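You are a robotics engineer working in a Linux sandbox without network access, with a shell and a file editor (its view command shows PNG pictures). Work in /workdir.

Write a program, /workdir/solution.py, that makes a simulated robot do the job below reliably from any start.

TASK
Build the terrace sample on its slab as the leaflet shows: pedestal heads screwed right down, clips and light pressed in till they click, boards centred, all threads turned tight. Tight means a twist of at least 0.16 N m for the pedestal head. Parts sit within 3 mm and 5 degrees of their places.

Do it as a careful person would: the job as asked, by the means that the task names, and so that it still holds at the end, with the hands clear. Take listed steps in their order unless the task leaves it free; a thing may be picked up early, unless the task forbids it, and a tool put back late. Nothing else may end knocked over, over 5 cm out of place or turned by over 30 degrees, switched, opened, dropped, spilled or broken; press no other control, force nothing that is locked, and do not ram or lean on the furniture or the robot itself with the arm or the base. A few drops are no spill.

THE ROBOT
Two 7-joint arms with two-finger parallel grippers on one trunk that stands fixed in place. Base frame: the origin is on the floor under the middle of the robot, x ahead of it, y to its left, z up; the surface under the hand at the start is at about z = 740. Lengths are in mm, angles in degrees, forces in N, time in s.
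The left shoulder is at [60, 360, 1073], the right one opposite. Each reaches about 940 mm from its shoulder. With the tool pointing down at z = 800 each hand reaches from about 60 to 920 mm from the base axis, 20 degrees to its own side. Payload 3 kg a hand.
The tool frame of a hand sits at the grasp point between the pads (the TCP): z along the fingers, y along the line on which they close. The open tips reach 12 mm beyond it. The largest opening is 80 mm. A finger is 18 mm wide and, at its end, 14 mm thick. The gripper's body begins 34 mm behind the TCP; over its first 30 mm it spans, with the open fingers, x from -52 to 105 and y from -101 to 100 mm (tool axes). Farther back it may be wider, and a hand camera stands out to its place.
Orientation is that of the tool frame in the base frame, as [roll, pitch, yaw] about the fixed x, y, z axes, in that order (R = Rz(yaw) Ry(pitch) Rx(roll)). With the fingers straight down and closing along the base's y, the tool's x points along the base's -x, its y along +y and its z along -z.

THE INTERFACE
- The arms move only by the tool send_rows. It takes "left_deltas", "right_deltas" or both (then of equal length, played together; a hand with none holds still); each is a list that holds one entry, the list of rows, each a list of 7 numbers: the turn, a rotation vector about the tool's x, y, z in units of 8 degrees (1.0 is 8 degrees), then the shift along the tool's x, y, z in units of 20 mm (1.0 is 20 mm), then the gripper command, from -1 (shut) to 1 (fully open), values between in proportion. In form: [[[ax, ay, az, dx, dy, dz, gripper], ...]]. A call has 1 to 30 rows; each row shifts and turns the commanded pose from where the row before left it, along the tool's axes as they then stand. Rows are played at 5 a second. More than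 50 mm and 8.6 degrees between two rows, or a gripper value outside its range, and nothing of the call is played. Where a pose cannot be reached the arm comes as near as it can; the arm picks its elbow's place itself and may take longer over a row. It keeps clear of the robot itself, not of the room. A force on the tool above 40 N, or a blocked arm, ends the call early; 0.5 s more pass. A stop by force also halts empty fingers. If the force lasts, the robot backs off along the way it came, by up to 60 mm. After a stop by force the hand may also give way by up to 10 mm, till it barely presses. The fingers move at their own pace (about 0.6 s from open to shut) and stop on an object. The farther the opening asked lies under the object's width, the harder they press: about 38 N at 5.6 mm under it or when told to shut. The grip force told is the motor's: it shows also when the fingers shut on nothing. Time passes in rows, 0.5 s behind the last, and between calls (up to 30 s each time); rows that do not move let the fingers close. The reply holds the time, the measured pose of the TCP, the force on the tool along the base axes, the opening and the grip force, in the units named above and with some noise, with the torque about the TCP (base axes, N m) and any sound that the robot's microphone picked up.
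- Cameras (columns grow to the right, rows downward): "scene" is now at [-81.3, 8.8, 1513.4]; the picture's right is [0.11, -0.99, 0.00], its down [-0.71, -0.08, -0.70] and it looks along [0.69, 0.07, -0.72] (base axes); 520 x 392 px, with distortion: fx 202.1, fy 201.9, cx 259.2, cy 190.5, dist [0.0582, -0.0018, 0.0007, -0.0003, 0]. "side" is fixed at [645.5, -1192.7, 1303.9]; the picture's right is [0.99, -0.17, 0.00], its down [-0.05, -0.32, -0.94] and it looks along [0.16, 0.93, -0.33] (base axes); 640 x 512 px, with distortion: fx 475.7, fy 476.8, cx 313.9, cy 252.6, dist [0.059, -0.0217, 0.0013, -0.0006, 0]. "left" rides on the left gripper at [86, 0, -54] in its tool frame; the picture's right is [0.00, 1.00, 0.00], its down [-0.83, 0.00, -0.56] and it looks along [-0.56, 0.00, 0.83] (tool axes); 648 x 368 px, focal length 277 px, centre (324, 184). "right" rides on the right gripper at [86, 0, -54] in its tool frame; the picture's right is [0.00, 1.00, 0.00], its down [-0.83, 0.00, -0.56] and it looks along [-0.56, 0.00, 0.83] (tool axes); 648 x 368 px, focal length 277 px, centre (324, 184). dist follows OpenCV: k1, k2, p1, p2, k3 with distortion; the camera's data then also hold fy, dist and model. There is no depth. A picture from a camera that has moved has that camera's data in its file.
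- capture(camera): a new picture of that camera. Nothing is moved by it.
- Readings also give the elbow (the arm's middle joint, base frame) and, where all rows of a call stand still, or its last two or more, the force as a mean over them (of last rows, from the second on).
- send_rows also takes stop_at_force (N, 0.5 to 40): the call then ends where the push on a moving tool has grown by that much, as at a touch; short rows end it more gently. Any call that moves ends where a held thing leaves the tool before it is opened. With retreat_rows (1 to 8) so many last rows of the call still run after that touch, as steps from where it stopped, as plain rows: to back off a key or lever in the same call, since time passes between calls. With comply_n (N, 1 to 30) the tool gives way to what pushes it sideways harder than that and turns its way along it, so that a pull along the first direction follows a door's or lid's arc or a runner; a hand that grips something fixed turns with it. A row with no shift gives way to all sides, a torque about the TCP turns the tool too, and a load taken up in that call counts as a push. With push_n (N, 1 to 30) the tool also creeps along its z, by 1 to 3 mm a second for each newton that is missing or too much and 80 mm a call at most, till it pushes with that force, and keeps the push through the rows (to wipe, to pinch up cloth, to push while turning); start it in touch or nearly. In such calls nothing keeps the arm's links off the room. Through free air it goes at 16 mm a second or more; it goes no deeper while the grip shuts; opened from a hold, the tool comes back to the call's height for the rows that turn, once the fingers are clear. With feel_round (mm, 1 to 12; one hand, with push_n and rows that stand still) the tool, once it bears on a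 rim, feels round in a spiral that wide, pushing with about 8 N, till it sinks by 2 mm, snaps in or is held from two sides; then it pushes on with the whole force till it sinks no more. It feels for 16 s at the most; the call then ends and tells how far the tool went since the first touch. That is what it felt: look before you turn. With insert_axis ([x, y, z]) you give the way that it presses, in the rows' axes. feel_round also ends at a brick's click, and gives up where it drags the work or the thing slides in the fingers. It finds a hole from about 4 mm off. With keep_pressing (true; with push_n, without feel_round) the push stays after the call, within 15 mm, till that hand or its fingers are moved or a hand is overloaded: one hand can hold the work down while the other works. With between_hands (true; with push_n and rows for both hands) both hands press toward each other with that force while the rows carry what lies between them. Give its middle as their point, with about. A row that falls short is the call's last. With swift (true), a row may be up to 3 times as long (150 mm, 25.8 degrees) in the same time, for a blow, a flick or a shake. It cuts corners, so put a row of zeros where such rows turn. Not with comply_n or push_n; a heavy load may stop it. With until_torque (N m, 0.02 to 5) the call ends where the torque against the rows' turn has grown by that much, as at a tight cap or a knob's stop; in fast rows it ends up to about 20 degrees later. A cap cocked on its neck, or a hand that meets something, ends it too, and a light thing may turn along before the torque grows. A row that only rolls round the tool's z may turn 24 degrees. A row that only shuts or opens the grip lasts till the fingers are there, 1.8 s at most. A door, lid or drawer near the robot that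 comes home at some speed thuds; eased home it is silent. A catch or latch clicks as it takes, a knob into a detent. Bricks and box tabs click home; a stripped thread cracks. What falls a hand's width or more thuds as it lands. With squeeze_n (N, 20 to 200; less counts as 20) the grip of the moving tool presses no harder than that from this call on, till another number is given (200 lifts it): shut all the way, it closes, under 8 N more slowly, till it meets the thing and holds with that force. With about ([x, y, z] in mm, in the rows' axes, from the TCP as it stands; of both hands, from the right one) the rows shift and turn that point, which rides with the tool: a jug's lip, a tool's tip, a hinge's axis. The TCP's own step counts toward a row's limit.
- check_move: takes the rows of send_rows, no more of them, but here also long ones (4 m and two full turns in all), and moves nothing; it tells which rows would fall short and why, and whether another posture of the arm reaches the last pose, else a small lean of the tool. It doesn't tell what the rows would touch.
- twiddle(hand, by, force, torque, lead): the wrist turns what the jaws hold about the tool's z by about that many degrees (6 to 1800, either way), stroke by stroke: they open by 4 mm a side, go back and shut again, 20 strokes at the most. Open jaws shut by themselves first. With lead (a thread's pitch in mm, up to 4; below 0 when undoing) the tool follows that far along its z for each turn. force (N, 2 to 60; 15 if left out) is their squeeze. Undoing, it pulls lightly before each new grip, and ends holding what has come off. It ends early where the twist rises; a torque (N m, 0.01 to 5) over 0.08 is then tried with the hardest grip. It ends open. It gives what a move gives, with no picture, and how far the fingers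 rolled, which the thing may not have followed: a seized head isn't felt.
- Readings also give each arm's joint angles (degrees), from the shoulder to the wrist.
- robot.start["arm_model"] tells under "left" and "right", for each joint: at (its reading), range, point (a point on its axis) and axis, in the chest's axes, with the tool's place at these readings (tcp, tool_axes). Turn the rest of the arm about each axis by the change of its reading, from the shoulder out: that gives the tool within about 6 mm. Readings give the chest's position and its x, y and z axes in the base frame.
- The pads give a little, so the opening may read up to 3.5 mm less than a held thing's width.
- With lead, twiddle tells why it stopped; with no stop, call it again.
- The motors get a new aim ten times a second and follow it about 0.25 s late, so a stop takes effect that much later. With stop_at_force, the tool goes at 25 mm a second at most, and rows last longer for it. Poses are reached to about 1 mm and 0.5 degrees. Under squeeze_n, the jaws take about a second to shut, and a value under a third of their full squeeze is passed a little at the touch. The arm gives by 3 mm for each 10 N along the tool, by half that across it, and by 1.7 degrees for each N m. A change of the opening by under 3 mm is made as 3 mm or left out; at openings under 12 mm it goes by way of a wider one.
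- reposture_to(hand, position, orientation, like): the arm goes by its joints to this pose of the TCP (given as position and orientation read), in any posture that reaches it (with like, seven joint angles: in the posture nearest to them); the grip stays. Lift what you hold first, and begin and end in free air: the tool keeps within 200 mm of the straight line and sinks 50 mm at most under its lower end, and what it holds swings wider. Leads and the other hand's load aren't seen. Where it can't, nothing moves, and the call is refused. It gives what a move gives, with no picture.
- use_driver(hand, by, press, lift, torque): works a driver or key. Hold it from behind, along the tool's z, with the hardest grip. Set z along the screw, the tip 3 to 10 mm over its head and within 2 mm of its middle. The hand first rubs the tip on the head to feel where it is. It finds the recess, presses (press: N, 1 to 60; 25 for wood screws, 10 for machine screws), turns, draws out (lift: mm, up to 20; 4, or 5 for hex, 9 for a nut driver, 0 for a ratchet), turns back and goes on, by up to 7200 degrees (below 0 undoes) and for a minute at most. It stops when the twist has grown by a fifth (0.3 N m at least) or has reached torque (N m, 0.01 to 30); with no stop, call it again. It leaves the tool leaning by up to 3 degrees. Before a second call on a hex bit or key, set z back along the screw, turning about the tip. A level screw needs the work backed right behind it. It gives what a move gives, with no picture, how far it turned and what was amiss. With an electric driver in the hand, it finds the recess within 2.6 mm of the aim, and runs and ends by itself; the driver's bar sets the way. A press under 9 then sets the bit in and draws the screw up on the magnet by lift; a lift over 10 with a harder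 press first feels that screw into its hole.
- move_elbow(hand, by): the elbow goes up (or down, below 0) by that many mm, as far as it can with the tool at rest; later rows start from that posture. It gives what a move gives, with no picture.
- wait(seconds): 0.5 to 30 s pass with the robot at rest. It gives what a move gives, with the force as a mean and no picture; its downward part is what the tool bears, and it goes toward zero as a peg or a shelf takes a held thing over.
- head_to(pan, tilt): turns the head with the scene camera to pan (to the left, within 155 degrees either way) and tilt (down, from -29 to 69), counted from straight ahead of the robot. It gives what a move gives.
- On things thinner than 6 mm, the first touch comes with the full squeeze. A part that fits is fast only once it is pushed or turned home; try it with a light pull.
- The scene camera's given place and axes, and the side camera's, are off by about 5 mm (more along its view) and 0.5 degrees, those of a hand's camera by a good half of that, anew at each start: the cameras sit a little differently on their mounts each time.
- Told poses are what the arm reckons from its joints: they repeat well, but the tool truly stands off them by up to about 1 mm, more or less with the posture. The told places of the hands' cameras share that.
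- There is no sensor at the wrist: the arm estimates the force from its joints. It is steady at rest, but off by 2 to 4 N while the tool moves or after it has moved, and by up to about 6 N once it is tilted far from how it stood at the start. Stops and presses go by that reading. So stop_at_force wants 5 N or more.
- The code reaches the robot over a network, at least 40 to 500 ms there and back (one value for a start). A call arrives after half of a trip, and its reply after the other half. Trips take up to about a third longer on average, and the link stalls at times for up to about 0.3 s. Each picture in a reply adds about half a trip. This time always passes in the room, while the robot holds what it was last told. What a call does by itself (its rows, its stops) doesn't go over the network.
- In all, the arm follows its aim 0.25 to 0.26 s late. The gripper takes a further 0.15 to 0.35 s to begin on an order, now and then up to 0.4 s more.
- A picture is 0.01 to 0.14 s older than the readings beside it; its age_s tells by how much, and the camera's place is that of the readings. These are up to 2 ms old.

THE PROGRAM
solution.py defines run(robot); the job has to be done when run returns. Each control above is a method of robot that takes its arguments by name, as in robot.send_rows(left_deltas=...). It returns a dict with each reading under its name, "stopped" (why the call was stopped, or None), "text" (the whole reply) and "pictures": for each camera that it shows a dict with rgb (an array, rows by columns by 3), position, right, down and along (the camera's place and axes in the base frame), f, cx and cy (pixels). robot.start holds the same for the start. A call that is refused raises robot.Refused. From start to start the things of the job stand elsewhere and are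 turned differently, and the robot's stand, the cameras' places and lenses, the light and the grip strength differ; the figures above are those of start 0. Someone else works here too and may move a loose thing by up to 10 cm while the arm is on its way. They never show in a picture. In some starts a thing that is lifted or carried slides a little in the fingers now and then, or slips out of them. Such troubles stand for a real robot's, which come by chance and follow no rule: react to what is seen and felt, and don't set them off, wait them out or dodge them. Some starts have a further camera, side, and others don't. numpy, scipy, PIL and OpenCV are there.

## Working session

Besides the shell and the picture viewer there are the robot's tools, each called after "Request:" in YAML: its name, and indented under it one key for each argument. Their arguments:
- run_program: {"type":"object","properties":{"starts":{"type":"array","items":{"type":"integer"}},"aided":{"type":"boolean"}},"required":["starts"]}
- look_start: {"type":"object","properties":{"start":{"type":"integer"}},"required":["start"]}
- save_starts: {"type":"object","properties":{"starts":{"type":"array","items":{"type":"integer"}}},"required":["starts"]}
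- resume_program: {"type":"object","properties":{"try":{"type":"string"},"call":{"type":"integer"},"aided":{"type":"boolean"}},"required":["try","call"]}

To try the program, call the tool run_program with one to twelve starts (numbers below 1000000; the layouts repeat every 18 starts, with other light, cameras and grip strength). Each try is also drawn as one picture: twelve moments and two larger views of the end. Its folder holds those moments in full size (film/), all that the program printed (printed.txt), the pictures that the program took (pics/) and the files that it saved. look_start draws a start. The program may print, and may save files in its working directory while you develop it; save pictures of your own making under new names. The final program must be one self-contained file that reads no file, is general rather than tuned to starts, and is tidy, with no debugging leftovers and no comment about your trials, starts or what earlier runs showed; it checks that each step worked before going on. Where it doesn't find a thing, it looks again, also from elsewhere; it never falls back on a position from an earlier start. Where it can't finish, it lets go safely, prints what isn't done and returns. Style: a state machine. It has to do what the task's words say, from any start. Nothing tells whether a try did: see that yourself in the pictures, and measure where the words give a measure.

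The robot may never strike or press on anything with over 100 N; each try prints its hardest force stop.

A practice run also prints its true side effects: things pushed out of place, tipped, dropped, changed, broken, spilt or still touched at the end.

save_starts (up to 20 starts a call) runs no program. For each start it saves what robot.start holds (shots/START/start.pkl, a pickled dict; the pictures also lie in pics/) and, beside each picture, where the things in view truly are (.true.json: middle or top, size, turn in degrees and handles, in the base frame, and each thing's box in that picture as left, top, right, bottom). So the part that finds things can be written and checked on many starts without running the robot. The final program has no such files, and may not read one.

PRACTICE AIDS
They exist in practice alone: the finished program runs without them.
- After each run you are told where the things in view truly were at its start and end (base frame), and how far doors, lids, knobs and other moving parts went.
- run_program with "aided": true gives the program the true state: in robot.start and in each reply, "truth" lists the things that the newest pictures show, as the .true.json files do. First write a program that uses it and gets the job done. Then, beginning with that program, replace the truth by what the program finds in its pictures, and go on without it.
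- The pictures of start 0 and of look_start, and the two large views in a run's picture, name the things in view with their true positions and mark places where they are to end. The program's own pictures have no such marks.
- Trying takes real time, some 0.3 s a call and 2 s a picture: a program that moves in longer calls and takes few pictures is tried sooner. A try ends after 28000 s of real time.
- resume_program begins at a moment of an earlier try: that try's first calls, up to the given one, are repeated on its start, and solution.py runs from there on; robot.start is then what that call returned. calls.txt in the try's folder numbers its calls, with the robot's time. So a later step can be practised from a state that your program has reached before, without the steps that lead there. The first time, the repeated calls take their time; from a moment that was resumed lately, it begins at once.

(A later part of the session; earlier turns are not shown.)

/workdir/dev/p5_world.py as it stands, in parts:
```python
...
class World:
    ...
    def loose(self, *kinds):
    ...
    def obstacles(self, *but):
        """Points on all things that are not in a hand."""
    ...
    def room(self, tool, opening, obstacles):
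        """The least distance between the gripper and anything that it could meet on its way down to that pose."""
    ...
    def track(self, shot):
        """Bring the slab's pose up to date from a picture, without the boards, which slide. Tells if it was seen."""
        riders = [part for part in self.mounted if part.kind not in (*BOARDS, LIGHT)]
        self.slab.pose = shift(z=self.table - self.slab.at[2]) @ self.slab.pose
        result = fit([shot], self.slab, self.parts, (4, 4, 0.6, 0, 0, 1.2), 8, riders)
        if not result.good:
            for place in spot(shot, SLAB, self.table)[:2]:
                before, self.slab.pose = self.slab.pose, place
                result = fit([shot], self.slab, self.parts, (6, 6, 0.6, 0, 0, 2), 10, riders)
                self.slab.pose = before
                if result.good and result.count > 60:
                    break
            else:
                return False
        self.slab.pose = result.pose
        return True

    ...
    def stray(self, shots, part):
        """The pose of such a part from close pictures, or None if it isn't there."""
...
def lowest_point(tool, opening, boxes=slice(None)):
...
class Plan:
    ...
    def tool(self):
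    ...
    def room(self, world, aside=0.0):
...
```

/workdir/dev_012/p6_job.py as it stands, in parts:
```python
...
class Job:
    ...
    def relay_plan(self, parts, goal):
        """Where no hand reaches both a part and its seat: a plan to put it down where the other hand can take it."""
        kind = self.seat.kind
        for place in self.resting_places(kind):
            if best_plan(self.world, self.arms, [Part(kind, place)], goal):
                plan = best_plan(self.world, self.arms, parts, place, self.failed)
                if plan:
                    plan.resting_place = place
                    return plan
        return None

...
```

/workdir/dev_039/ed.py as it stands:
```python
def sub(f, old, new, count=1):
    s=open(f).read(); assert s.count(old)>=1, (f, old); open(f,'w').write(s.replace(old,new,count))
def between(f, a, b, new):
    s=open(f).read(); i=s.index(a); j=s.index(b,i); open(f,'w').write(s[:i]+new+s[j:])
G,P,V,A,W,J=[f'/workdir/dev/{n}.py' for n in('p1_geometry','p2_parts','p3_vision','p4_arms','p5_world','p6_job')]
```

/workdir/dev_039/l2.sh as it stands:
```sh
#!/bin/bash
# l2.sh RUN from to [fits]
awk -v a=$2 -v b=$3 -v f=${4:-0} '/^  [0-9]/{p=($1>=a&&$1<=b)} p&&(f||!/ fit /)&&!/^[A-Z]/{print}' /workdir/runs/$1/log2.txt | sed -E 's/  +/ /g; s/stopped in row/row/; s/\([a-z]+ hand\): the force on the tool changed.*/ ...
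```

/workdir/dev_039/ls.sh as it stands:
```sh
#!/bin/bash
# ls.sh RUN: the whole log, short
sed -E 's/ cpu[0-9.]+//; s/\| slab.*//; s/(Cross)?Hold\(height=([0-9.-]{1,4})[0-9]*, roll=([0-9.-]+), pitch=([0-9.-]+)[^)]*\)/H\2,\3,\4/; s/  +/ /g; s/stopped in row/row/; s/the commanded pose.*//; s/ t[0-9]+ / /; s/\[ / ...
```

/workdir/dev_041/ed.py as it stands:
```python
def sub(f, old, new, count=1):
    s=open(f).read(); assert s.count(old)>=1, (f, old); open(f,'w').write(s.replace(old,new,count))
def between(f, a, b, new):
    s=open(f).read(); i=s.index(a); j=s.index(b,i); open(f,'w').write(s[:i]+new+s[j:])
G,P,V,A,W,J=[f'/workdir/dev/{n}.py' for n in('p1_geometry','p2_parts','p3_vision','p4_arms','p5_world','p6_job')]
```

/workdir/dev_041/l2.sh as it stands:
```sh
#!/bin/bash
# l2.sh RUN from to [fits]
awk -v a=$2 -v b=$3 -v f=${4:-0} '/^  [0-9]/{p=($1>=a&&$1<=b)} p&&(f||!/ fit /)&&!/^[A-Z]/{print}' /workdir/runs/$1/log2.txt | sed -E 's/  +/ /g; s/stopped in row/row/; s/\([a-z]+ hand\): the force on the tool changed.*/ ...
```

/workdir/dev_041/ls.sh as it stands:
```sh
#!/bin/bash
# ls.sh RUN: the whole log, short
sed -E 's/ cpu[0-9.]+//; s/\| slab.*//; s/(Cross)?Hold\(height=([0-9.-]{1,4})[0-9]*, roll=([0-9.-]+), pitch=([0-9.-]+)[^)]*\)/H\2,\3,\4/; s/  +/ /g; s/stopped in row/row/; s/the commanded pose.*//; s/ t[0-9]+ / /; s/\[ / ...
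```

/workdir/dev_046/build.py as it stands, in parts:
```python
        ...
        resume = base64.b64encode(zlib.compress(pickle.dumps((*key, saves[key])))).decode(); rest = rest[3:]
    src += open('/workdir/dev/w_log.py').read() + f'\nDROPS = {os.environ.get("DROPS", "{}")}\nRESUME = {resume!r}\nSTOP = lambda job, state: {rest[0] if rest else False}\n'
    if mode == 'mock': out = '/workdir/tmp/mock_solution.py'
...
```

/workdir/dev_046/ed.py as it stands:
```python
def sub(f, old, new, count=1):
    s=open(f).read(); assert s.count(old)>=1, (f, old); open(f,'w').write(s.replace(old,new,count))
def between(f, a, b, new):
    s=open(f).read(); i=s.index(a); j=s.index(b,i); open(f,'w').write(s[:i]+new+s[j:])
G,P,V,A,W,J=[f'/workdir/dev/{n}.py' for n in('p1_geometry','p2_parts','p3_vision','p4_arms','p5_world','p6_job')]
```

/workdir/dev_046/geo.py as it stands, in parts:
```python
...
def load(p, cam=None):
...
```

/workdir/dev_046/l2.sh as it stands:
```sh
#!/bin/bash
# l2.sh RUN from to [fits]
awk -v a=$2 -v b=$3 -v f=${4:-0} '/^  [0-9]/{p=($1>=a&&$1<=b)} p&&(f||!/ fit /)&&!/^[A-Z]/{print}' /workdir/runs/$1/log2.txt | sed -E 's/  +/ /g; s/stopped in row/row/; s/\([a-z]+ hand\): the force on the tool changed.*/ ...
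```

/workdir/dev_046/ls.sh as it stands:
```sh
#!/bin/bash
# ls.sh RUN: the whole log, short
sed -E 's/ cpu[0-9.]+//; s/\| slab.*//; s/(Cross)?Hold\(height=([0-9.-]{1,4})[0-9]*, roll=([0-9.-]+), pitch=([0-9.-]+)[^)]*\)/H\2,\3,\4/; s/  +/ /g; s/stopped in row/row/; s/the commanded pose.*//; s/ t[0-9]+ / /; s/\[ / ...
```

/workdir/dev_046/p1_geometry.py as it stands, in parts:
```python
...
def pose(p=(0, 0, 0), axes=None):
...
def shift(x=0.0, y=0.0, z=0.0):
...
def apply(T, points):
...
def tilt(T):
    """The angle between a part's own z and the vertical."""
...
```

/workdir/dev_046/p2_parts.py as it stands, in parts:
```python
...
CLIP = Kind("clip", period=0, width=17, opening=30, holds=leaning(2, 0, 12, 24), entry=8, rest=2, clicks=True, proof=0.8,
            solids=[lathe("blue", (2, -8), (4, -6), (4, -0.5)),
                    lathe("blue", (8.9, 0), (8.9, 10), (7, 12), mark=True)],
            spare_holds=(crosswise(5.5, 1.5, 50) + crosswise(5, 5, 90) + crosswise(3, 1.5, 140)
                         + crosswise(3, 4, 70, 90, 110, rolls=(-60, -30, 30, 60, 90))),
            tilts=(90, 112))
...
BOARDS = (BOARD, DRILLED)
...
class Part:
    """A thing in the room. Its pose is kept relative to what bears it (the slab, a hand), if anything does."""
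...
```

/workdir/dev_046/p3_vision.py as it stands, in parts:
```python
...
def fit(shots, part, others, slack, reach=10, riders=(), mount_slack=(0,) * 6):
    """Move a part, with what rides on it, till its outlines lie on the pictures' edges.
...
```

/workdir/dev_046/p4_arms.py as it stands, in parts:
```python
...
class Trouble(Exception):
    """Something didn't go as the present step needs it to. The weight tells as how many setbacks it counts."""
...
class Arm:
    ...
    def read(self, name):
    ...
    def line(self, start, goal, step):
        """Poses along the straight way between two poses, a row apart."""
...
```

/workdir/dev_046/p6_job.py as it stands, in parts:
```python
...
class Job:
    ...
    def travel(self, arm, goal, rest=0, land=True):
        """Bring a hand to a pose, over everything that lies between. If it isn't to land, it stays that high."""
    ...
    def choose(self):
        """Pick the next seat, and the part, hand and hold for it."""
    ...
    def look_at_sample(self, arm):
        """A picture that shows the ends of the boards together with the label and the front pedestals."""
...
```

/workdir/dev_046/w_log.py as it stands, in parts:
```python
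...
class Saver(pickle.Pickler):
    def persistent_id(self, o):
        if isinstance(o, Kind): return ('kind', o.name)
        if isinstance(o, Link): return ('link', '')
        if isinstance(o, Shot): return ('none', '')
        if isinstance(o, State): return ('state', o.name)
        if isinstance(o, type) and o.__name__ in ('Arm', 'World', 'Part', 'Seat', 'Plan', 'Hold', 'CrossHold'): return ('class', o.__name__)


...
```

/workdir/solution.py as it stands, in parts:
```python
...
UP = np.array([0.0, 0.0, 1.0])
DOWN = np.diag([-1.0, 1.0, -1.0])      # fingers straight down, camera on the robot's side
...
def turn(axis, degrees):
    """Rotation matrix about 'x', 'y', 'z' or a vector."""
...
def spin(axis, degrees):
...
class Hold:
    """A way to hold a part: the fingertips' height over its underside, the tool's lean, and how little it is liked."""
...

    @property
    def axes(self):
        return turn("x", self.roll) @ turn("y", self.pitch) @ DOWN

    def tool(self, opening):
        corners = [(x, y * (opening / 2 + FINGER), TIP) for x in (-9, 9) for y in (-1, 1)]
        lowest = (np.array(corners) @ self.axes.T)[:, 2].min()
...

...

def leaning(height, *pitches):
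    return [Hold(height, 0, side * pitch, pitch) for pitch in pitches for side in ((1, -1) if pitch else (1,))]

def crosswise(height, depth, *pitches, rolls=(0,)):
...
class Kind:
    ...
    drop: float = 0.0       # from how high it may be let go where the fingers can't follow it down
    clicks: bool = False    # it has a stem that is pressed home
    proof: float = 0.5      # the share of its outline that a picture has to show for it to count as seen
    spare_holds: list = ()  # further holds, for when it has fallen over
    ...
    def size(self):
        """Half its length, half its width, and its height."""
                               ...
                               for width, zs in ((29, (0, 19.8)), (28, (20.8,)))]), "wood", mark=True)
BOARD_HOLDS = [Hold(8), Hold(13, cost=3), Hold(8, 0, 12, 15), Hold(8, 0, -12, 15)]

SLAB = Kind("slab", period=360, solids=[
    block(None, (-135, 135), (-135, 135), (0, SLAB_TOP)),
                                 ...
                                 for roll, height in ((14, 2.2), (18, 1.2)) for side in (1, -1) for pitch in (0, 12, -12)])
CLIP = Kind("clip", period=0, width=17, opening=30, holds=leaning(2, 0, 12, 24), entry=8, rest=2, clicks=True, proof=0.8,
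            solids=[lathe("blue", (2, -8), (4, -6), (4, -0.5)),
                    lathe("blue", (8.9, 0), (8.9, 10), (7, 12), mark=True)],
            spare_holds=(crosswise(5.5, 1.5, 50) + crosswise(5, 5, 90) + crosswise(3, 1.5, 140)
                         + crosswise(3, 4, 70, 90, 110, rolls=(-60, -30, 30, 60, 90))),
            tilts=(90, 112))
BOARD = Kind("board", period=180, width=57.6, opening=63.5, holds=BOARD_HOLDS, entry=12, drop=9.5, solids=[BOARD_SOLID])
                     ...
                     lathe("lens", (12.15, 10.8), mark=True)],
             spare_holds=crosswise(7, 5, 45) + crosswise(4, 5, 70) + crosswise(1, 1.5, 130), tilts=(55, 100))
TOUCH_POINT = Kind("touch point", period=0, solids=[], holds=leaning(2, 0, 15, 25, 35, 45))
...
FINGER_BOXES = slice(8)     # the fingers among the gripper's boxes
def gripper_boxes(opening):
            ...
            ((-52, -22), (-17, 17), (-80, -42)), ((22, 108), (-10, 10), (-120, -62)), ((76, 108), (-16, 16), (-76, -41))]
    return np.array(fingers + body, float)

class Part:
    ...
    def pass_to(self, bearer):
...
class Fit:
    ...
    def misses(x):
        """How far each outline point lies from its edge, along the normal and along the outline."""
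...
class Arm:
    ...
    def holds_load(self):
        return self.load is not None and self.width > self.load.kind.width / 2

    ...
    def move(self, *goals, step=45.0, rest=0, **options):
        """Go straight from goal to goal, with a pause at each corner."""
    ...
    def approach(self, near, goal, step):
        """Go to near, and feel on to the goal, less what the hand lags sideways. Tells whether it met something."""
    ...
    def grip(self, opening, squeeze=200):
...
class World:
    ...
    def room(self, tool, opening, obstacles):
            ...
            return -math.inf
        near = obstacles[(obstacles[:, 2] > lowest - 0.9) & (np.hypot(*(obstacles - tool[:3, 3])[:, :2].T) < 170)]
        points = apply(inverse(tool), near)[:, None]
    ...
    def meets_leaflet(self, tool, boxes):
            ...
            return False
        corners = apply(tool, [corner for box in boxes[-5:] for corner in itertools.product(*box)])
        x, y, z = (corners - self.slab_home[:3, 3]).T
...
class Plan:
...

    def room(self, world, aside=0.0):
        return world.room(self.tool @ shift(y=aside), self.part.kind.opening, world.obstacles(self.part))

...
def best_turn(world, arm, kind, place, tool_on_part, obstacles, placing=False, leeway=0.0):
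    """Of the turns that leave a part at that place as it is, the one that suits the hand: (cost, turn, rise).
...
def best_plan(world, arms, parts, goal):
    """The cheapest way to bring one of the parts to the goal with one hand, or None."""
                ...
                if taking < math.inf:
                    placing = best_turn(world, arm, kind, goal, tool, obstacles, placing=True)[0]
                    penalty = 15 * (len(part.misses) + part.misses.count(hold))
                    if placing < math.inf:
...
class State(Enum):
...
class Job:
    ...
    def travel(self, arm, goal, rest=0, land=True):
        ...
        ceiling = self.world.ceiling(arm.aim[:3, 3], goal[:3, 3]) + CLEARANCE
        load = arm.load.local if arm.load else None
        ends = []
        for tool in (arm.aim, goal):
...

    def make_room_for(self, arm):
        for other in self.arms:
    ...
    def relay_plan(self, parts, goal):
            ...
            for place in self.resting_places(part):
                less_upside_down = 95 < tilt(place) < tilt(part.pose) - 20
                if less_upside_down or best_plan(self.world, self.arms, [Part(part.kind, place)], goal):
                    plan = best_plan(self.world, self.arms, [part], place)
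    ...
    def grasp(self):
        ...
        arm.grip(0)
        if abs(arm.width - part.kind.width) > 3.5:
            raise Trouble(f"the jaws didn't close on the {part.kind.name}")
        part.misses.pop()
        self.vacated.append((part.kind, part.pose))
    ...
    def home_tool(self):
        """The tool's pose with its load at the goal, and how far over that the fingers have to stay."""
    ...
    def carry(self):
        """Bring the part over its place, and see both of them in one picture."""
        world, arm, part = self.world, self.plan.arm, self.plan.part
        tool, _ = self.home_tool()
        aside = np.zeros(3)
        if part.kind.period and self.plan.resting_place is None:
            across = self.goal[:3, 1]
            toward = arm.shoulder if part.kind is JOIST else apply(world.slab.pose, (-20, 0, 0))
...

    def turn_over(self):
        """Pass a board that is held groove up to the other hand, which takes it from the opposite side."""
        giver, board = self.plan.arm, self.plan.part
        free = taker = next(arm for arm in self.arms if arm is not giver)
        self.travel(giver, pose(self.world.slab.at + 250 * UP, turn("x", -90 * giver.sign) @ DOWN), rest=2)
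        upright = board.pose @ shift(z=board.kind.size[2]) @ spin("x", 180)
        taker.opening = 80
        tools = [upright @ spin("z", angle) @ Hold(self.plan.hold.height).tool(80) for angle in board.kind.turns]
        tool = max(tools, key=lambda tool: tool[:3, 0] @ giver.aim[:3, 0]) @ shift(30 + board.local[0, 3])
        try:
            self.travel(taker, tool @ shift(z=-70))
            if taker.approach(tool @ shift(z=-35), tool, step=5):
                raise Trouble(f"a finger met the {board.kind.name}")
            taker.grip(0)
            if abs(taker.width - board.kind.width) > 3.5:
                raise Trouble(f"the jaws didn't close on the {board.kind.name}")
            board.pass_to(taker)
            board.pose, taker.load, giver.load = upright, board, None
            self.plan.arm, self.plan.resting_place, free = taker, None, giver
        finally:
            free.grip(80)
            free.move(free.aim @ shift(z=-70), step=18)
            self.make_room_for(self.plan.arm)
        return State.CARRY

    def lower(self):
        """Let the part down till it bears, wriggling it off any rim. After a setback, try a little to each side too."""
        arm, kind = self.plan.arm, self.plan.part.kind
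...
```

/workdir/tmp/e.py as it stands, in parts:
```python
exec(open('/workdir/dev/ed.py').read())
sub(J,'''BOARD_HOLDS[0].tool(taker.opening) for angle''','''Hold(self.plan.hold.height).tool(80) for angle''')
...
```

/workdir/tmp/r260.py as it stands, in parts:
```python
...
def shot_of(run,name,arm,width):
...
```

View /workdir/tmp/v.png

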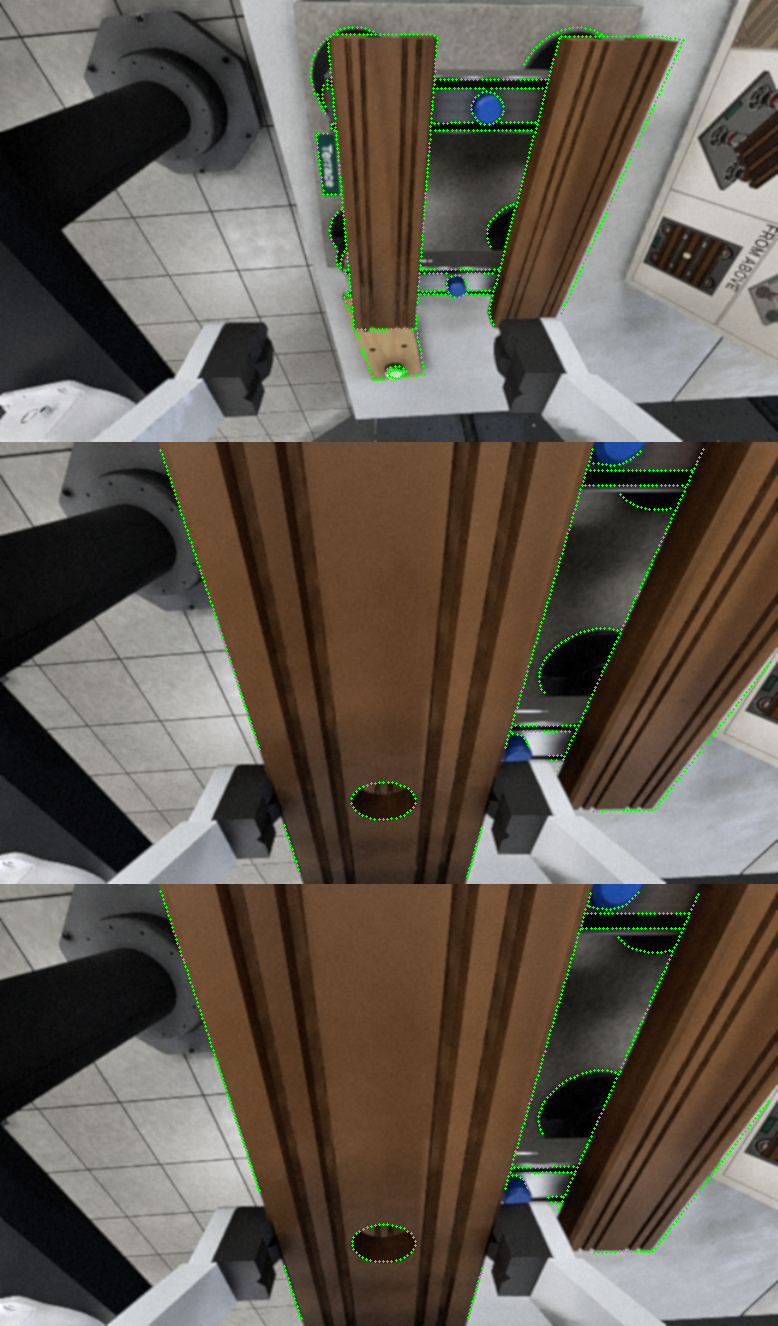

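```bash
cd /workdir && cat > tmp/edit.py <<'EOF'
exec(open('/workdir/dev/ed.py').read())
sub(W, '''        result = fit([shot], self.slab, self.parts, (4, 4, 0.6, 0, 0, 1.2), 8, riders)
        if not result.good:
            for place in spot''', '''        result = fit([shot], self.slab, self.parts, (4, 4, 0.6, 0, 0, 1.2), 8, riders)
        if not result.good and any(part.kind in BOARDS and isinstance(part.bearer, Arm) for part in self.parts):
            result = fit([shot], self.slab, self.parts, (4, 2, 0.6, 0, 0, 1.2), 8, self.mounted)    # little else shows
        if not result.good:
            for place in spot''')
sub(W, '''"""Bring the slab's pose up to date from a picture, without the boards, which slide. Tells if it was seen."""''',
       '''"""Bring the slab's pose up to date, if possible without the boards, which slide. Tells if it was seen."""''')
sub(J, '''            if not result.good:
                raise Trouble(f"the {board.kind.name} can't be made out")
''', '''            if not result.good:
                self.look_at_sample(self.arms[attempt % 2])
                continue
''')
EOF
python3 tmp/edit.py; dev/ls.sh 047_start263 | grep -A3 -E "seat1[45] "; sed -n 528,535p runs/046_start263/calls.txt
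```

```text
[438] CHOOSE>SIGHT seat14 left clip [563.5 -230.2 751.7] H2,0,0 turn 285 cost 0 
[438] SIGHT>GRASP clip [564.1 -229.9 751.7] err [-130.9 -364.9 -83.3] tilt 0.0/0
[448] LOWER>PRESS off [-0.1 0.1 0.3] F[-0.8 1. 2.2]
[459] CHECK>CHOOSE clip [683.9 -24.9 835.7] err [-11.1 -159.9 0.7] tilt 0.0/0 
[461] CHOOSE>SIGHT seat15 right clip [617.6 -187.6 751.6] H2,0,0 turn 30 cost 0 
[461] SIGHT>GRASP clip [616.7 -187.7 751.5] err [-78.3 -322.7 -83.5] tilt 0.0/0
[471] LOWER>PRESS off [0.1 0. 1. ] F[0.3 -0.2 0.8]
[483] CHECK>CHOOSE clip [618.3 -21.2 835. ] err [-76.7 -156.2 -0. ] tilt 0.0/0 
528 1065.3 s send_rows
529 1067.2 s send_rows
530 1067.5 s capture
531 1072.0 s send_rows
532 1075.4 s send_rows
533 1075.7 s capture
534 1079.0 s send_rows
535 1079.3 s capture
```

```bash
cd /workdir && DROPS="{'state':'RECOVER'}" python3 dev/build.py resume 047_start263 461 CHOOSE "job.seats[15].part is not None"
```

```text
/workdir/solution.py 2039 lines
```

Request:
resume_program:
  try: "046_start263"
  call: 530
  aided: true

```text
start 263: the program ran to its end; ended at 1233 s after 78 calls; force stops 0; side effects: none; picture: runs/048_start263/film.png
truly, at the start (base frame, mm): pedestal slab middle [744.0, 55.0, 766.0], turned -93.0 degrees; joist pad middle [696.0, -276.0, 744.0], turned -91.0 degrees; joist pad middle [643.0, -363.0, 744.0], turned -100.0 degrees; joist pad middle [715.0, -336.0, 744.0], turned -93.0 degrees; joist pad middle [782.0, -392.0, 744.0], turned -102.0 degrees; aluminium joist middle [852.0, 416.0, 752.0], turned -9.0 degrees; aluminium joist middle [855.0, -252.0, 752.0], turned 4.0 degrees; reeded teak board middle [570.0, 384.0, 750.0], turned -90.0 degrees; drilled teak board middle [763.0, 349.0, 750.0],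 turned -90.0 degrees; reeded teak board middle [661.0, 358.0, 750.0], turned -96.0 degrees; pedestal head middle [690.0, -134.0, 766.0], turned -99.0 degrees; pedestal head middle [709.0, -210.0, 766.0], turned -87.0 degrees; pedestal head middle [780.0, -143.0, 766.0], turned -84.0 degrees; pedestal head middle [785.0, -213.0, 766.0], turned -90.0 degrees; board clip middle [574.0, -134.0, 754.0], turned -96.0 degrees; board clip middle [569.0, -182.0, 754.0], turned -96.0 degrees
truly, at the end (base frame, mm): pedestal slab middle [689.0, 54.0, 766.0], turned -94.0 degrees; joist pad middle [782.0, 128.0, 807.0], turned -80.0 degrees; joist pad middle [595.0, -19.0, 807.0], turned -45.0 degrees; joist pad middle [607.0, 140.0, 807.0], turned -52.0 degrees; joist pad middle [770.0, -33.0, 807.0], turned -76.0 degrees; aluminium joist middle [695.0, 133.0, 823.0], turned 86.0 degrees; aluminium joist middle [683.0, -26.0, 823.0], turned -94.0 degrees; reeded teak board middle [570.0, 384.0, 750.0], turned -90.0 degrees; drilled teak board middle [763.0, 349.0, 750.0], turned -90.0 degrees; reeded teak board middle [661.0, 358.0, 750.0], turned -96.0 degrees; pedestal head middle [595.0, -19.0, 804.0], turned -17.0 degrees; pedestal head middle [607.0, 140.0, 804.0], turned -36.0 degrees; pedestal head middle [782.0, 127.0, 804.0], turned -40.0 degrees; pedestal head middle [770.0, -32.0, 804.0], turned -65.0 degrees; board clip middle [761.0, 128.0, 837.0], turned -71.0 degrees; board clip middle [683.0, -26.0, 837.0], turned -85.0 degrees
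25 log lines; last: [537] t1232 CHECK>CHOOSE cpu0.1 clip [616.7 -21.9 834.8] err [-66.3   4.1  -0.2] tilt 0.0/0 | slab [688.5  53.  739.1] err [-0.5 -1.  -0.4] dyaw -0.3 
SIGHT: the clip isn't where it was
SIGHT: the clip doesn't lie as it did
```

```bash
cd /workdir && dev/ls.sh 048_start263; dev/l2.sh 048_start263 487 540 | cut -c1-150
```

```text
[462] CHOOSE>SIGHT seat15 right clip [617.6 -187.6 751.6] H2,0,0 turn 30 cost 0 
SIGHT: the clip isn't where it was
[462] SIGHT>RECOVER clip [621.1 -186.5 751.6] err [-61.9 -159.5 -83.4] tilt 0.0/0
[467] CHOOSE>SEARCH
[467] SEARCH>CHOOSE 
[469] CHOOSE>SIGHT seat15 right clip [616. -201.5 751.8] H2,0,0 turn 30 cost 0 
SIGHT: the clip doesn't lie as it did
[469] SIGHT>RECOVER clip [618.7 -204.1 751.8] err [-64.3 -177.1 -83.2] tilt 0.0/0
[473] FIND_FALLEN>CHOOSE clip [617.5 -200.2 760.3] err [-66.1 -175.5 -76.7] tilt 90.5/0 
[485] CHOOSE>SIGHT seat15 right clip [617.5 -200.2 760.3] H5,0,90 turn 180 cost 57 RELAY [690.4 -134. 748.7] 90
[485] SIGHT>GRASP clip [617.3 -200.1 760.4] err [-66.2 -175.4 -76.6] tilt 90.5/0
[504] CHOOSE>SIGHT seat15 right clip [690.4 -134. 748.7] H5.5,0,-50 turn 180 cost 53 
[504] SIGHT>GRASP clip [691.5 -137.3 748.8] err [11.7 -113.5 -88.4] tilt 91.3/0
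[525] CHECK>PUSH clip [617.6 -21.8 835.1] err [-65.4 5.2 0.1] tilt 0.0/0 
[527] PUSH>CHECK
[537] CHECK>CHOOSE clip [616.7 -21.9 834.8] err [-66.3 4.1 -0.2] tilt 0.0/0 
 488 SIGHT t1133.8 r n13 [616.1, -206.1, 834.2] [-179.7, -0.2, -159.8] F[-2.2, 0.9, 0.4] Tz-0.09 w29.9 J[42, 29, -26, 120, 22, 35, -19] 
 490 SIGHT t1137.8 r n13 [617.2, -206.5, 833.8] [179.6, -0.1, -69.7] F[-2.0, -0.3, -0.4] Tz-0.28 w29.9 J[25, 27, -9, 121, 7, 33, -100] 
 492 GRASP t1142.2 r n6 [616.4, -204.7, 790.9] [180.0, 0.4, -96.5] F[-0.7, -0.5, 1.0] Tz-0.11 w29.9 J[29, 33, -13, 120, 15, 29, -78] 
 493 GRASP t1143.2 r n1 [616.5, -204.8, 790.7] [179.9, 0.4, -96.5] F[-0.6, -0.8, 0.8] Tz-0.01 w29.9 J[29, 33, -13, 120, 15, 29, -78] 
 494 GRASP t1145.0 r n5 [616.7, -205.0, 766.8] [179.9, 0.4, -96.5] F[-0.5, -0.7, 0.8] Tz0.12 w29.9 J[28, 36, -11, 119, 16, 26, -79] 
 495 GRASP t1146.5 r n1 [616.7, -205.1, 766.9] [179.9, 0.4, -96.5] F[-0.5, -0.7, 0.7] Tz0.12 w16.8 J[28, 36, -11, 119, 16, 26, -79] 
 496 GRASP t1148.1 r n4 [616.6, -205.6, 786.5] [179.9, 0.4, -96.5] F[-1.4, -1.1, -0.1] Tz-0.18 w16.8 J[28, 33, -12, 120, 15, 28, -78] 
 497 CARRY t1152.4 r n17 [693.3, -138.7, 823.8] [-165.3, -0.1, -45.7] F[-2.0, 0.3, 0.0] Tz-0.21 w16.6 J[19, 37, 1, 109, 16, 22, -129] 
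 499 LOWER t1154.3 r n2 [696.3, -139.8, 798.8] [179.5, -0.4, -45.7] F[-2.4, -0.2, 1.1] Tz0.02 w16.6 J[26, 44, -7, 97, 7, 40, -119] 
 500 LOWER t1155.8 r n3 [696.8, -140.4, 771.1] [179.7, -0.3, -45.7] F[-2.0, -0.2, 0.8] Tz-0.04 w16.6 J[25, 47, -6, 96, 7, 38, -119] 
 501 LOWER t1158.0 r n7 [695.7, -140.2, 754.2] [179.7, -0.3, -45.7] F[-3.6, -0.5, 3.9] Tz-0.01 w16.6 J[25, 49, -6, 95, 7, 37, -119] 
 502 RELEASE t1159.1 r n1 [695.7, -140.2, 754.2] [179.7, -0.3, -45.7] F[-2.2, -0.3, 1.8] Tz-0.02 w16.6 J[25, 49, -6, 95, 7, 37, -119] 
 503 RELEASE t1160.5 r n1 [695.7, -140.2, 754.1] [179.7, -0.3, -45.7] F[-2.1, -0.4, 1.1] Tz0.0 w29.8 J[25, 49, -6, 95, 7, 37, -119] 
 504 RELEASE t1161.8 r n2 [695.7, -139.9, 788.6] [179.7, -0.3, -45.7] F[-1.4, -0.3, 0.6] Tz0.02 w29.8 J[26, 44, -7, 97, 7, 39, -120] 
 505 SIGHT t1168.8 r n30 [694.7, -137.6, 850.8] [-179.9, 0.1, 113.9] F[-1.9, -0.7, 0.3] Tz-0.1 w29.8 J[54, 47, -41, 96, 37, 52, 64] 
 506 SIGHT t1170.3 r n3 [694.3, -137.4, 822.1] [-179.9, 0.1, 113.9] F[-2.0, 0.1, 0.0] Tz-0.16 w29.8 J[53, 49, -39, 96, 39, 49, 63] 
 508 SIGHT t1175.5 r n19 [693.9, -138.6, 821.9] [-179.8, -0.2, -156.1] F[-2.6, -1.3, 0.0] Tz0.0 w29.8 J[42, 44, -26, 97, 25, 45, -19] 
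 510 SIGHT t1180.6 r n19 [695.5, -139.5, 821.4] [180.0, 0.0, -65.9] F[-0.4, -1.0, 2.0] Tz-0.03 w29.8 J[29, 41, -11, 98, 11, 42, -101] 
 512 GRASP t1190.1 r n30 [710.5, -156.4, 809.5] [-180.0, -41.3, 134.2] F[-1.8, -0.2, 0.7] Tz-0.07 w29.8 J[20, 62, -18, 64, 48, 89, 37] 
 513 GRASP t1191.3 r n1 [710.5, -156.1, 771.0] [-179.9, -41.3, 134.1] F[-1.4, -0.3, -1.8] Tz-0.03 w29.8 J[20, 66, -19, 61, 49, 88, 36] 
 514 GRASP t1192.3 r n1 [710.5, -156.1, 771.3] [-179.9, -41.2, 134.1] F[-1.2, 0.0, -1.2] Tz0.0 w29.8 J[20, 66, -19, 61, 49, 88, 36] 
 515 GRASP t1194.2 r n5 [699.6, -146.6, 756.1] [-179.9, -41.3, 134.1] F[-0.3, 0.4, -0.3] Tz0.04 w29.8 J[21, 66, -19, 64, 50, 85, 35] 
 516 GRASP t1195.6 r n1 [699.6, -146.6, 756.1] [-179.9, -41.2, 134.1] F[-0.3, 0.4, -0.3] Tz0.02 w16.8 J[21, 66, -19, 64, 50, 85, 35] 
 517 GRASP t1197.3 r n4 [699.6, -146.5, 776.0] [-179.9, -41.2, 134.1] F[-0.6, 0.2, -1.2] Tz-0.01 w16.8 J[21, 64, -19, 66, 49, 86, 35] 
 518 CARRY t1203.7 r n27 [611.6, -26.3, 915.6] [179.8, 49.9, -139.6] F[-0.8, -1.8, -0.8] Tz-0.02 w16.8 J[48, 24, -14, 114, 137, 11, -137] 
 520 LOWER t1206.1 r n4 [613.9, -27.5, 889.1] [180.0, 49.8, -124.4] F[-1.7, -0.4, -0.6] Tz-0.12 w16.8 J[41, 26, -10, 117, 117, 23, -132] 
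 521 LOWER t1207.6 r n3 [612.9, -28.0, 861.6] [180.0, 49.8, -124.5] F[-0.9, 0.0, -1.0] Tz-0.17 w16.8 J[41, 29, -11, 116, 121, 25, -136] 
 522 LOWER t1209.4 r n5 [613.2, -27.5, 849.8] [-180.0, 50.0, -124.4] F[-0.9, 1.1, 4.8] Tz-0.18 w16.8 J[41, 31, -11, 116, 123, 26, -137] 
 523 RELEASE t1210.6 r n1 [613.2, -27.4, 849.8] [-180.0, 49.8, -124.5] F[-1.3, 0.2, 2.9] Tz-0.15 w16.8 J[41, 31, -11, 116, 123, 26, -137] 
 524 RELEASE t1212.0 r n1 [613.1, -27.5, 849.8] [-180.0, 49.8, -124.5] F[-1.0, 0.4, 0.5] Tz-0.11 w29.8 J[41, 31, -11, 116, 123, 26, -137] 
 525 RELEASE t1213.2 r n2 [597.6, -50.0, 872.0] [180.0, 49.9, -124.5] F[-1.5, -1.0, -1.0] Tz-0.18 w29.8 J[41, 25, -11, 121, 122, 26, -137] 
 526 CHECK t1216.9 r n14 [617.3, -21.8, 913.7] [-179.7, -0.1, -149.1] F[-1.7, 0.2, -0.2] Tz-0.04 w29.8 J[62, 33, -35, 102, 23, 52, -14] 
 528 PUSH t1219.2 r n2 [616.8, -21.3, 894.9] [-179.7, -0.2, -135.4] F[-1.5, 0.2, 1.0] Tz0.05 w0.0 J[59, 34, -31, 103, 22, 49, -27] 
 529 PUSH t1220.5 r n2 [617.1, -21.6, 875.0] [-179.7, -0.2, -135.4] F[-1.1, -0.1, -0.2] Tz0.01 w0.0 J[58, 36, -30, 103, 23, 47, -27] 
 530 PUSH t1222.8 r n8 [617.8, -21.8, 860.5] [-179.7, -0.2, -135.4] F[-2.1, 0.3, 0.7] Tz0.0 w0.0 J[58, 38, -30, 103, 25, 46, -28] ['row 8 TOUCH
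 531 PUSH t1223.8 r n1 [617.2, -21.8, 860.5] [-179.7, -0.1, -135.4] F[-3.5, -0.3, 5.9] Tz0.03 w0.0 J[58, 38, -30, 103, 25, 46, -28] 
 532 PUSH t1224.9 r n1 [617.2, -21.7, 860.5] [-179.7, 0.0, -135.4] F[-1.5, 0.3, 8.8] Tz-0.03 w0.0 J[58, 38, -30, 103, 25, 46, -28] 
 533 PUSH t1226.0 r n1 [617.1, -21.5, 860.4] [-179.7, 0.1, -135.4] F[-2.2, -0.1, 12.7] Tz-0.03 w0.0 J[58, 38, -30, 103, 25, 46, -28] 
 534 PUSH t1227.0 r n1 [617.2, -21.5, 860.1] [-179.7, 0.3, -135.4] F[-2.5, 0.5, 17.5] Tz-0.08 w0.0 J[58, 38, -30, 103, 25, 46, -28] 
 535 PUSH t1228.0 r n1 [617.2, -21.8, 858.9] [-179.6, 0.3, -135.4] F[-2.2, -1.3, 20.7] Tz0.06 w0.0 J[58, 38, -30, 103, 25, 45, -28] ['heard: snap']
 536 PUSH t1229.3 r n2 [617.3, -21.8, 859.2] [-179.7, 0.2, -135.4] F[-2.6, 0.3, 2.6] Tz0.05 w0.0 J[58, 38, -30, 103, 25, 46, -28] 
 537 PUSH t1230.6 r n2 [617.7, -21.2, 893.6] [-179.6, 0.2, -135.4] F[-1.6, -0.4, 0.0] Tz-0.09 w0.0 J[59, 34, -31, 103, 22, 49, -27] 
 538 CHECK t1232.2 r n4 [616.4, -21.8, 915.0] [-179.9, -0.2, -149.0] F[-3.0, 0.9, 0.8] Tz-0.07 w30.1 J[61, 33, -34, 103, 22, 52, -14] 
```

```bash
cd /workdir && cat > tmp/r263.py <<'EOF'
__name__='x'
exec(open('/workdir/tmp/r260.py').read())
job=load('048_start263',504,'CHOOSE'); w=job.world; arm=job.arms[1]
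files=[os.path.basename(f)[:-4] for f in sorted(glob.glob('/workdir/runs/046_start263/pics/*.png')) if '/000_' not in f]
clip=w.loose(CLIP)[0]
for first in (95,113,116,120,139):
    shots=[shot_of('046_start263',files[n-1],arm,30) for n in (first,first+1,first+2)]
    w.parts.remove(clip); g=Part(CLIP,pose(apply(shots[0].camera,(0,0,155)))); P=w.stray(shots,g); clip.pose=P; w.parts.append(clip)
    st=job.choose(); p=job.plan
    print(first,clip.at,round(tilt(P),1),st, p and (p.arm.side,p.hold,p.turn,round(180-tilt(p.tool)),p.resting_place is not None and (p.resting_place[:3,3],round(tilt(p.resting_place)))))
    if p and first in(113,116):
        arm.aim=shots[2].tool; arm.opening=30; tool=p.tool; near=tool@shift(z=-30)
        got=[]
        arm.move=lambda *g,**k: got.extend(g)
        job.travel(arm,near)
        path=[]; a=arm.aim
        for g in got: path+=arm.line(a,g,45)+[g]; a=g
        print([ (i+1,int(lowest_point(T,30)),round(w.room(T,30,w.obstacles(clip)))) for i,T in enumerate(path)])
EOF
python3 tmp/r263.py
```

```text
Traceback (most recent call last):
  File "/workdir/tmp/r263.py", line 2, in <module>
    exec(open('/workdir/tmp/r260.py').read())
    ~~~~^^^^^^^^^^^^^^^^^^^^^^^^^^^^^^^^^^^^^
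  File "<string>", line 1, in <module>
  File "<string>", line 3, in <module>
  File "<string>", line 294, in <module>
AttributeError: 'NoneType' object has no attribute '__dict__'. Did you mean: '__dir__'?
```

```bash
cd /workdir && sed -n '1,/^if __name__/p' tmp/r260.py | head -n -1 > dev/picload.py && sed -i "1,2d" tmp/r263.py && sed -i "1i exec(open('/workdir/dev/picload.py').read())" tmp/r263.py && python3 tmp/r263.py
```

```text
95 [ 707.2 -142.3  751.7] 178.7 State.SIGHT ('left', CrossHold(height=3, roll=0, pitch=-140, cost=70.0, depth=1.5), np.int64(345), 39, (array([ 690.4, -134. ,  751.8]), 112))
113 [ 704.7 -175.9  751.7] 178.0 State.SIGHT ('left', CrossHold(height=3, roll=0, pitch=-140, cost=70.0, depth=1.5), np.int64(15), 38, (array([ 690.4, -134. ,  751.8]), 112))
[(1, 831, 79), (2, 856, 100), (3, 856, 100), (4, 855, 100), (5, 854, 100), (6, 853, 100), (7, 852, 100), (8, 851, 100), (9, 851, 100), (10, 850, 100), (11, 850, 100), (12, 851, 100), (13, 851, 100), (14, 852, 100), (15, 853, 100), (16, 855, 100), (17, 856, 100), (18, 856, 100), (19, 826, 47), (20, 795, 38), (21, 764, 36), (22, 764, 36)]
116 [ 704.7 -176.   751.7] 178.0 State.SIGHT ('left', CrossHold(height=3, roll=0, pitch=-140, cost=70.0, depth=1.5), np.int64(30), 38, (array([ 690.4, -134. ,  751.8]), 112))
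[(1, 832, 79), (2, 856, 100), (3, 856, 100), (4, 855, 100), (5, 854, 100), (6, 853, 100), (7, 852, 100), (8, 852, 100), (9, 851, 100), (10, 851, 100), (11, 850, 100), (12, 851, 100), (13, 851, 100), (14, 852, 100), (15, 853, 100), (16, 854, 100), (17, 855, 100), (18, 856, 100), (19, 856, 100), (20, 825, 49), (21, 795, 39), (22, 764, 37), (23, 764, 37)]
120 [ 654.7 -166.2  751.9] 178.6 State.SIGHT ('right', CrossHold(height=3, roll=0, pitch=-140, cost=70.0, depth=1.5), np.int64(30), 39, (array([ 690.4, -134. ,  751.8]), 112))
139 [ 721.9 -131.6  751.8] 178.9 State.SIGHT ('right', CrossHold(height=3, roll=0, pitch=-140, cost=70.0, depth=1.5), np.int64(180), 41, (array([ 690.4, -134. ,  751.8]), 112))
```

```bash
cd /workdir && cat > tmp/edit.py <<'EOF'
exec(open('/workdir/dev/ed.py').read())
# parts
sub(P, '''def leaning(height, *pitches):
''', '''class StemHold(Hold):
    """A hold by the stem of a part that stands upside down, from which the other hand takes it over."""

    def tool(self, opening):
        return spin("x", 180) @ super().tool(opening)


def leaning(height, *pitches):
''')
sub(P, '''    clicks: bool = False    # it has a stem that is pressed home
''', '''    stem: float = 0.0       # the width of its stem, if it has one that is pressed home till it clicks
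''')
sub(P, '''BOARD_HOLDS = [Hold(8), Hold(13, cost=3), Hold(8, 0, 12, 15), Hold(8, 0, -12, 15)]
''', '''BOARD_HOLDS = [Hold(8), Hold(13, cost=3), Hold(8, 0, 12, 15), Hold(8, 0, -12, 15)]
STEM_HOLDS = [StemHold(1.2, 0, pitch, 60 + abs(pitch), 3) for pitch in (0, 15, -15)]
''')
sub(P, "rest=2, clicks=True, proof=0.8,", "rest=2, stem=8, proof=0.8,")
sub(P, "rest=2, clicks=True,\n", "rest=2, stem=16,\n")
sub(P, '''            spare_holds=(crosswise(5.5, 1.5, 50) + crosswise(5, 5, 90) + crosswise(3, 1.5, 140)
                         + crosswise(3, 4, 70, 90, 110, rolls=(-60, -30, 30, 60, 90))),
            tilts=(90, 112))''', '''            spare_holds=(crosswise(5.5, 1.5, 50) + crosswise(5, 5, 90) + STEM_HOLDS
                         + crosswise(3, 4, 70, 90, 110, rolls=(-60, -30, 30, 60, 90))),
            tilts=(90,))''')
sub(P, "crosswise(4, 5, 70) + crosswise(1, 1.5, 130), tilts=(55, 100))", "crosswise(4, 5, 70) + STEM_HOLDS, tilts=(55,))")
sub(P, '''    return np.array(fingers + body, float)''', '''    wrist = ((-50, 50), (-50, 50), (-260, -120))
    return np.array([*fingers, *body, wrist], float)''')
for f in (W, J):
    s = open(f).read().replace('.clicks', '.stem'); open(f, 'w').write(s)
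sub(A, "self.width > self.load.kind.width / 2", "self.width > (self.load.kind.stem or self.load.kind.width) / 2")
# world
sub(W, "[:, :2].T) < 170)]", "[:, :2].T) < 240)]")
sub(W, "for box in boxes[-5:] for", "for box in boxes[FINGER_BOXES.stop:] for")
sub(W, '''                    placing = best_turn(world, arm, kind, goal, tool, obstacles, placing=True)[0]
''', '''                    placing = 0 if hold in STEM_HOLDS else best_turn(world, arm, kind, goal, tool, obstacles, True)[0]
''')
sub(W, '''    def room(self, world, aside=0.0):
''', '''    @property
    def by_stem(self):
        return self.hold in STEM_HOLDS

    def room(self, world, aside=0.0):
''')
# job
between(J, "        load = arm.load.local if arm.load else None\n", "    def make_room_for", '''
        def lack(tool):
            lowest = lowest_point(tool, arm.opening)
            if arm.load:
                lowest = min(lowest, apply(tool @ arm.load.local, arm.load.kind.skin)[:, 2].min())
            return max(0.0, ceiling - lowest)

        ends = [shift(z=lack(tool)) @ tool for tool in (arm.aim, goal)]
        dip = int(max(map(lack, arm.line(*ends, 45))))      # a leaning hand may reach lower while it turns
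        arm.move(*(shift(z=dip) @ end for end in ends), *[goal] * land, rest=rest)

''')
sub(J, '''                less_upside_down = 95 < tilt(place) < tilt(part.pose) - 20
                if less_upside_down or best_plan(''', '''                if best_plan(''')
sub(J, '''        if abs(arm.width - part.kind.width) > 3.5:
            raise Trouble(f"the jaws didn't close on the {part.kind.name}")
        part.misses.pop()''', '''        if abs(arm.width - (part.kind.stem if plan.by_stem else part.kind.width)) > 3.5:
            raise Trouble(f"the jaws didn't close on the {part.kind.name}")
        part.misses.pop()''')
sub(J, '''        world, arm, part = self.world, self.plan.arm, self.plan.part
        tool, _ = self.home_tool()
''', '''        world, arm, part = self.world, self.plan.arm, self.plan.part
        if self.plan.by_stem and self.plan.resting_place is None:
            return State.TURN_OVER
        tool, _ = self.home_tool()
''')
between(J, "    def turn_over(self):", "    def lower(self):", '''    def turn_over(self):
        """Pass a part that is held upside down to the other hand, which takes it from the opposite side."""
        plan, giver, part = self.plan, self.plan.arm, self.plan.part
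        kind, hold = part.kind, Hold(max(3, plan.hold.height))
        free = taker = next(arm for arm in self.arms if arm is not giver)
        self.travel(giver, pose(self.world.slab.at + 250 * UP, turn("x", -90 * giver.sign) @ DOWN), rest=2)
        actual = part.pose if plan.by_stem else part.pose @ shift(z=kind.size[2]) @ spin("x", 180)
        actual = min((actual @ spin("z", angle) for angle in kind.turns), key=lambda place: place[:3, 0] @ giver.aim[:3, 0])
        taker.opening = min(80, kind.opening + 16)
        tool = actual @ hold.tool(taker.opening) @ shift(0 if plan.by_stem else 30 + part.local[0, 3])
        try:
            self.travel(taker, tool @ shift(z=-70))
            if taker.approach(tool @ shift(z=-35), tool, step=5):
                raise Trouble(f"a finger met the {kind.name}")
            taker.grip(0)
            if abs(taker.width - kind.width) > 3.5:
                raise Trouble(f"the jaws didn't close on the {kind.name}")
            part.pass_to(taker)
            part.pose, taker.load, giver.load = actual, part, None
            plan.arm, plan.hold, plan.resting_place, free = taker, hold, None, giver
        finally:
            free.grip(80)
            free.move(free.aim @ shift(z=-70), step=18)
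            self.make_room_for(plan.arm)
        return State.CARRY

''')
sub(J, "self.plan.fast = part.kind.stem and self.link.snaps > 0", "self.plan.fast = part.kind.stem > 0 and self.link.snaps > 0")
sub('/workdir/dev/w_log.py', "'CrossHold')", "'CrossHold', 'StemHold')")
EOF
python3 tmp/edit.py; grep -n "\.stem" dev/p*.py | cut -c1-160; python3 tmp/r263.py | cut -c1-200; grep -n "DROPS" dev/w_log.py | head -5; grep -l "practice drop" runs/*/log.txt | cut -d/ -f2 | tr '\n' ' '; grep -h "DROPS = " runs/03[0-7]*/solution.py | sort | uniq -c | cut -c1-200
```

```text
dev/p4_arms.py:68:        return self.load is not None and self.width > (self.load.kind.stem or self.load.kind.width) / 2
dev/p5_world.py:80:            riders = [other for other in self.mounted if other.kind.stem and part.kind in (JOIST, DRILLED)
dev/p5_world.py:162:                if not taken and not (kind.stem and part.at[2] < self.table + 5):
dev/p6_job.py:435:        if abs(arm.width - (part.kind.stem if plan.by_stem else part.kind.width)) > 3.5:
dev/p6_job.py:537:                return State.PRESS if kind.stem and seated and not rise else State.RELEASE
dev/p6_job.py:560:        self.plan.fast = part.kind.stem > 0 and self.link.snaps > 0
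dev/p6_job.py:643:        if norm(miss[:2]) < 2.5 and (kind is HEAD or kind.stem) and (miss[2] > 4 or not self.plan.fast):
dev/p6_job.py:735:        return part.kind.stem and norm(off) < 15 and (self.link.snaps > 0 or off[2] < part.kind.rest + 2)
95 [ 707.2 -142.3  751.7] 178.7 State.SIGHT ('right', StemHold(height=1.2, roll=0, pitch=0, cost=60, depth=3), np.int64(315), 1, False)
113 [ 704.7 -175.9  751.7] 178.0 State.SIGHT ('right', StemHold(height=1.2, roll=0, pitch=0, cost=60, depth=3), np.int64(345), 2, False)
[(1, 831, 79), (2, 856, 100), (3, 856, 100), (4, 856, 100), (5, 856, 100), (6, 856, 100), (7, 856, 100), (8, 856, 100), (9, 856, 100), (10, 856, 100), (11, 856, 100), (12, 856, 100), (13, 856, 100), (
116 [ 704.7 -176.   751.7] 178.0 State.SIGHT ('right', StemHold(height=1.2, roll=0, pitch=0, cost=60, depth=3), np.int64(0), 2, False)
[(1, 832, 79), (2, 856, 100), (3, 856, 100), (4, 856, 100), (5, 856, 100), (6, 856, 100), (7, 856, 100), (8, 856, 100), (9, 856, 100), (10, 856, 100), (11, 856, 100), (12, 856, 100), (13, 856, 100), (
120 [ 654.7 -166.2  751.9] 178.6 State.SIGHT ('right', StemHold(height=1.2, roll=0, pitch=0, cost=60, depth=3), np.int64(165), 1, False)
139 [ 721.9 -131.6  751.8] 178.9 State.SIGHT ('right', StemHold(height=1.2, roll=0, pitch=0, cost=60, depth=3), np.int64(240), 1, False)
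19:        if DEV['state'] == 'CARRY' and DROPS.get(key) and DROPS[key][0] > 1: DROPS[key][0] -= 1
20:        elif DEV['state'] == 'CARRY' and DROPS.get(key):
21:            side = next(n for n in k if n.endswith('deltas')); rows = k[side][0]; n = max(2, min(len(rows), round(DROPS[key].pop(0) * len(rows))))
107:            job = Job.__new__(Job); job.lost = None; job.visits = Counter(); job.link = Link(Spy(robot)); load_job(job, data); job.world.slab_home = job.__dict__.get('slab_home', getattr(job.world, 'slab_home', None)); state = State[DROPS.get('state', name)]
144:    if DROPS.get('flip', 0) > 0 and not seen and board not in DEV.setdefault('flipped', []):
014_start9 015_start9 016_start9 017_start9 018_start9 019_start9 020_start9 021_start9 023_start9 025_start9 034_start9 035_start9       1 DROPS = {16:[0.55],17:[0.6],18:[0.5]}
      1 DROPS = {16:[1.55],17:[0.9],18:[0.55]}
      5 DROPS = {}
```

```bash
cd /workdir && DROPS="{'state':'RECOVER'}" python3 dev/build.py resume 048_start263 504 CHOOSE "job.seats[15].part is not None"
```

```text
/workdir/solution.py 2056 lines
```

Request:
resume_program:
  try: "046_start263"
  call: 571
  aided: true

```text
start 263: the program ran to its end; ended at 1249 s after 41 calls; force stops 0; side effects: none; picture: runs/049_start263/film.png
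truly, at the start (base frame, mm): pedestal slab middle [744.0, 55.0, 766.0], turned -93.0 degrees; joist pad middle [696.0, -276.0, 744.0], turned -91.0 degrees; joist pad middle [643.0, -363.0, 744.0], turned -100.0 degrees; joist pad middle [715.0, -336.0, 744.0], turned -93.0 degrees; joist pad middle [782.0, -392.0, 744.0], turned -102.0 degrees; aluminium joist middle [852.0, 416.0, 752.0], turned -9.0 degrees; aluminium joist middle [855.0, -252.0, 752.0], turned 4.0 degrees; reeded teak board middle [570.0, 384.0, 750.0], turned -90.0 degrees; drilled teak board middle [763.0, 349.0, 750.0], turned -90.0 degrees; reeded teak board middle [661.0, 358.0, 750.0], turned -96.0 degrees; pedestal head middle [690.0, -134.0, 766.0], turned -99.0 degrees; pedestal head middle [709.0, -210.0, 766.0], turned -87.0 degrees; pedestal head middle [780.0, -143.0, 766.0], turned -84.0 degrees; pedestal head middle [785.0, -213.0, 766.0], turned -90.0 degrees; board clip middle [574.0, -134.0, 754.0], turned -96.0 degrees; board clip middle [569.0, -182.0, 754.0], turned -96.0 degrees
truly, at the end (base frame, mm): pedestal slab middle [689.0, 54.0, 766.0], turned -94.0 degrees; joist pad middle [782.0, 128.0, 807.0], turned -80.0 degrees; joist pad middle [595.0, -18.0, 807.0], turned -45.0 degrees; joist pad middle [607.0, 140.0, 807.0], turned -52.0 degrees; joist pad middle [770.0, -33.0, 807.0], turned -76.0 degrees; aluminium joist middle [695.0, 133.0, 823.0], turned 86.0 degrees; aluminium joist middle [682.0, -25.0, 823.0], turned -95.0 degrees; reeded teak board middle [570.0, 384.0, 750.0], turned -90.0 degrees; drilled teak board middle [763.0, 349.0, 750.0], turned -90.0 degrees; reeded teak board middle [661.0, 358.0, 750.0], turned -96.0 degrees; pedestal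 head middle [595.0, -19.0, 804.0], turned -17.0 degrees; pedestal head middle [607.0, 140.0, 804.0], turned -36.0 degrees; pedestal head middle [782.0, 127.0, 804.0], turned -40.0 degrees; pedestal head middle [770.0, -32.0, 804.0], turned -65.0 degrees; board clip middle [761.0, 128.0, 837.0], turned -71.0 degrees; board clip middle [682.0, -25.0, 837.0], turned -86.0 degrees
12 log lines; last: [539] t1248 CHECK>CHOOSE cpu0.1 clip [617.1 -20.  834.3] err [-64.9   5.   -0.7] tilt 0.0/0 | slab [689.5  54.3 738.6] err [ 0.5  0.3 -0.9] dyaw -0.7
```

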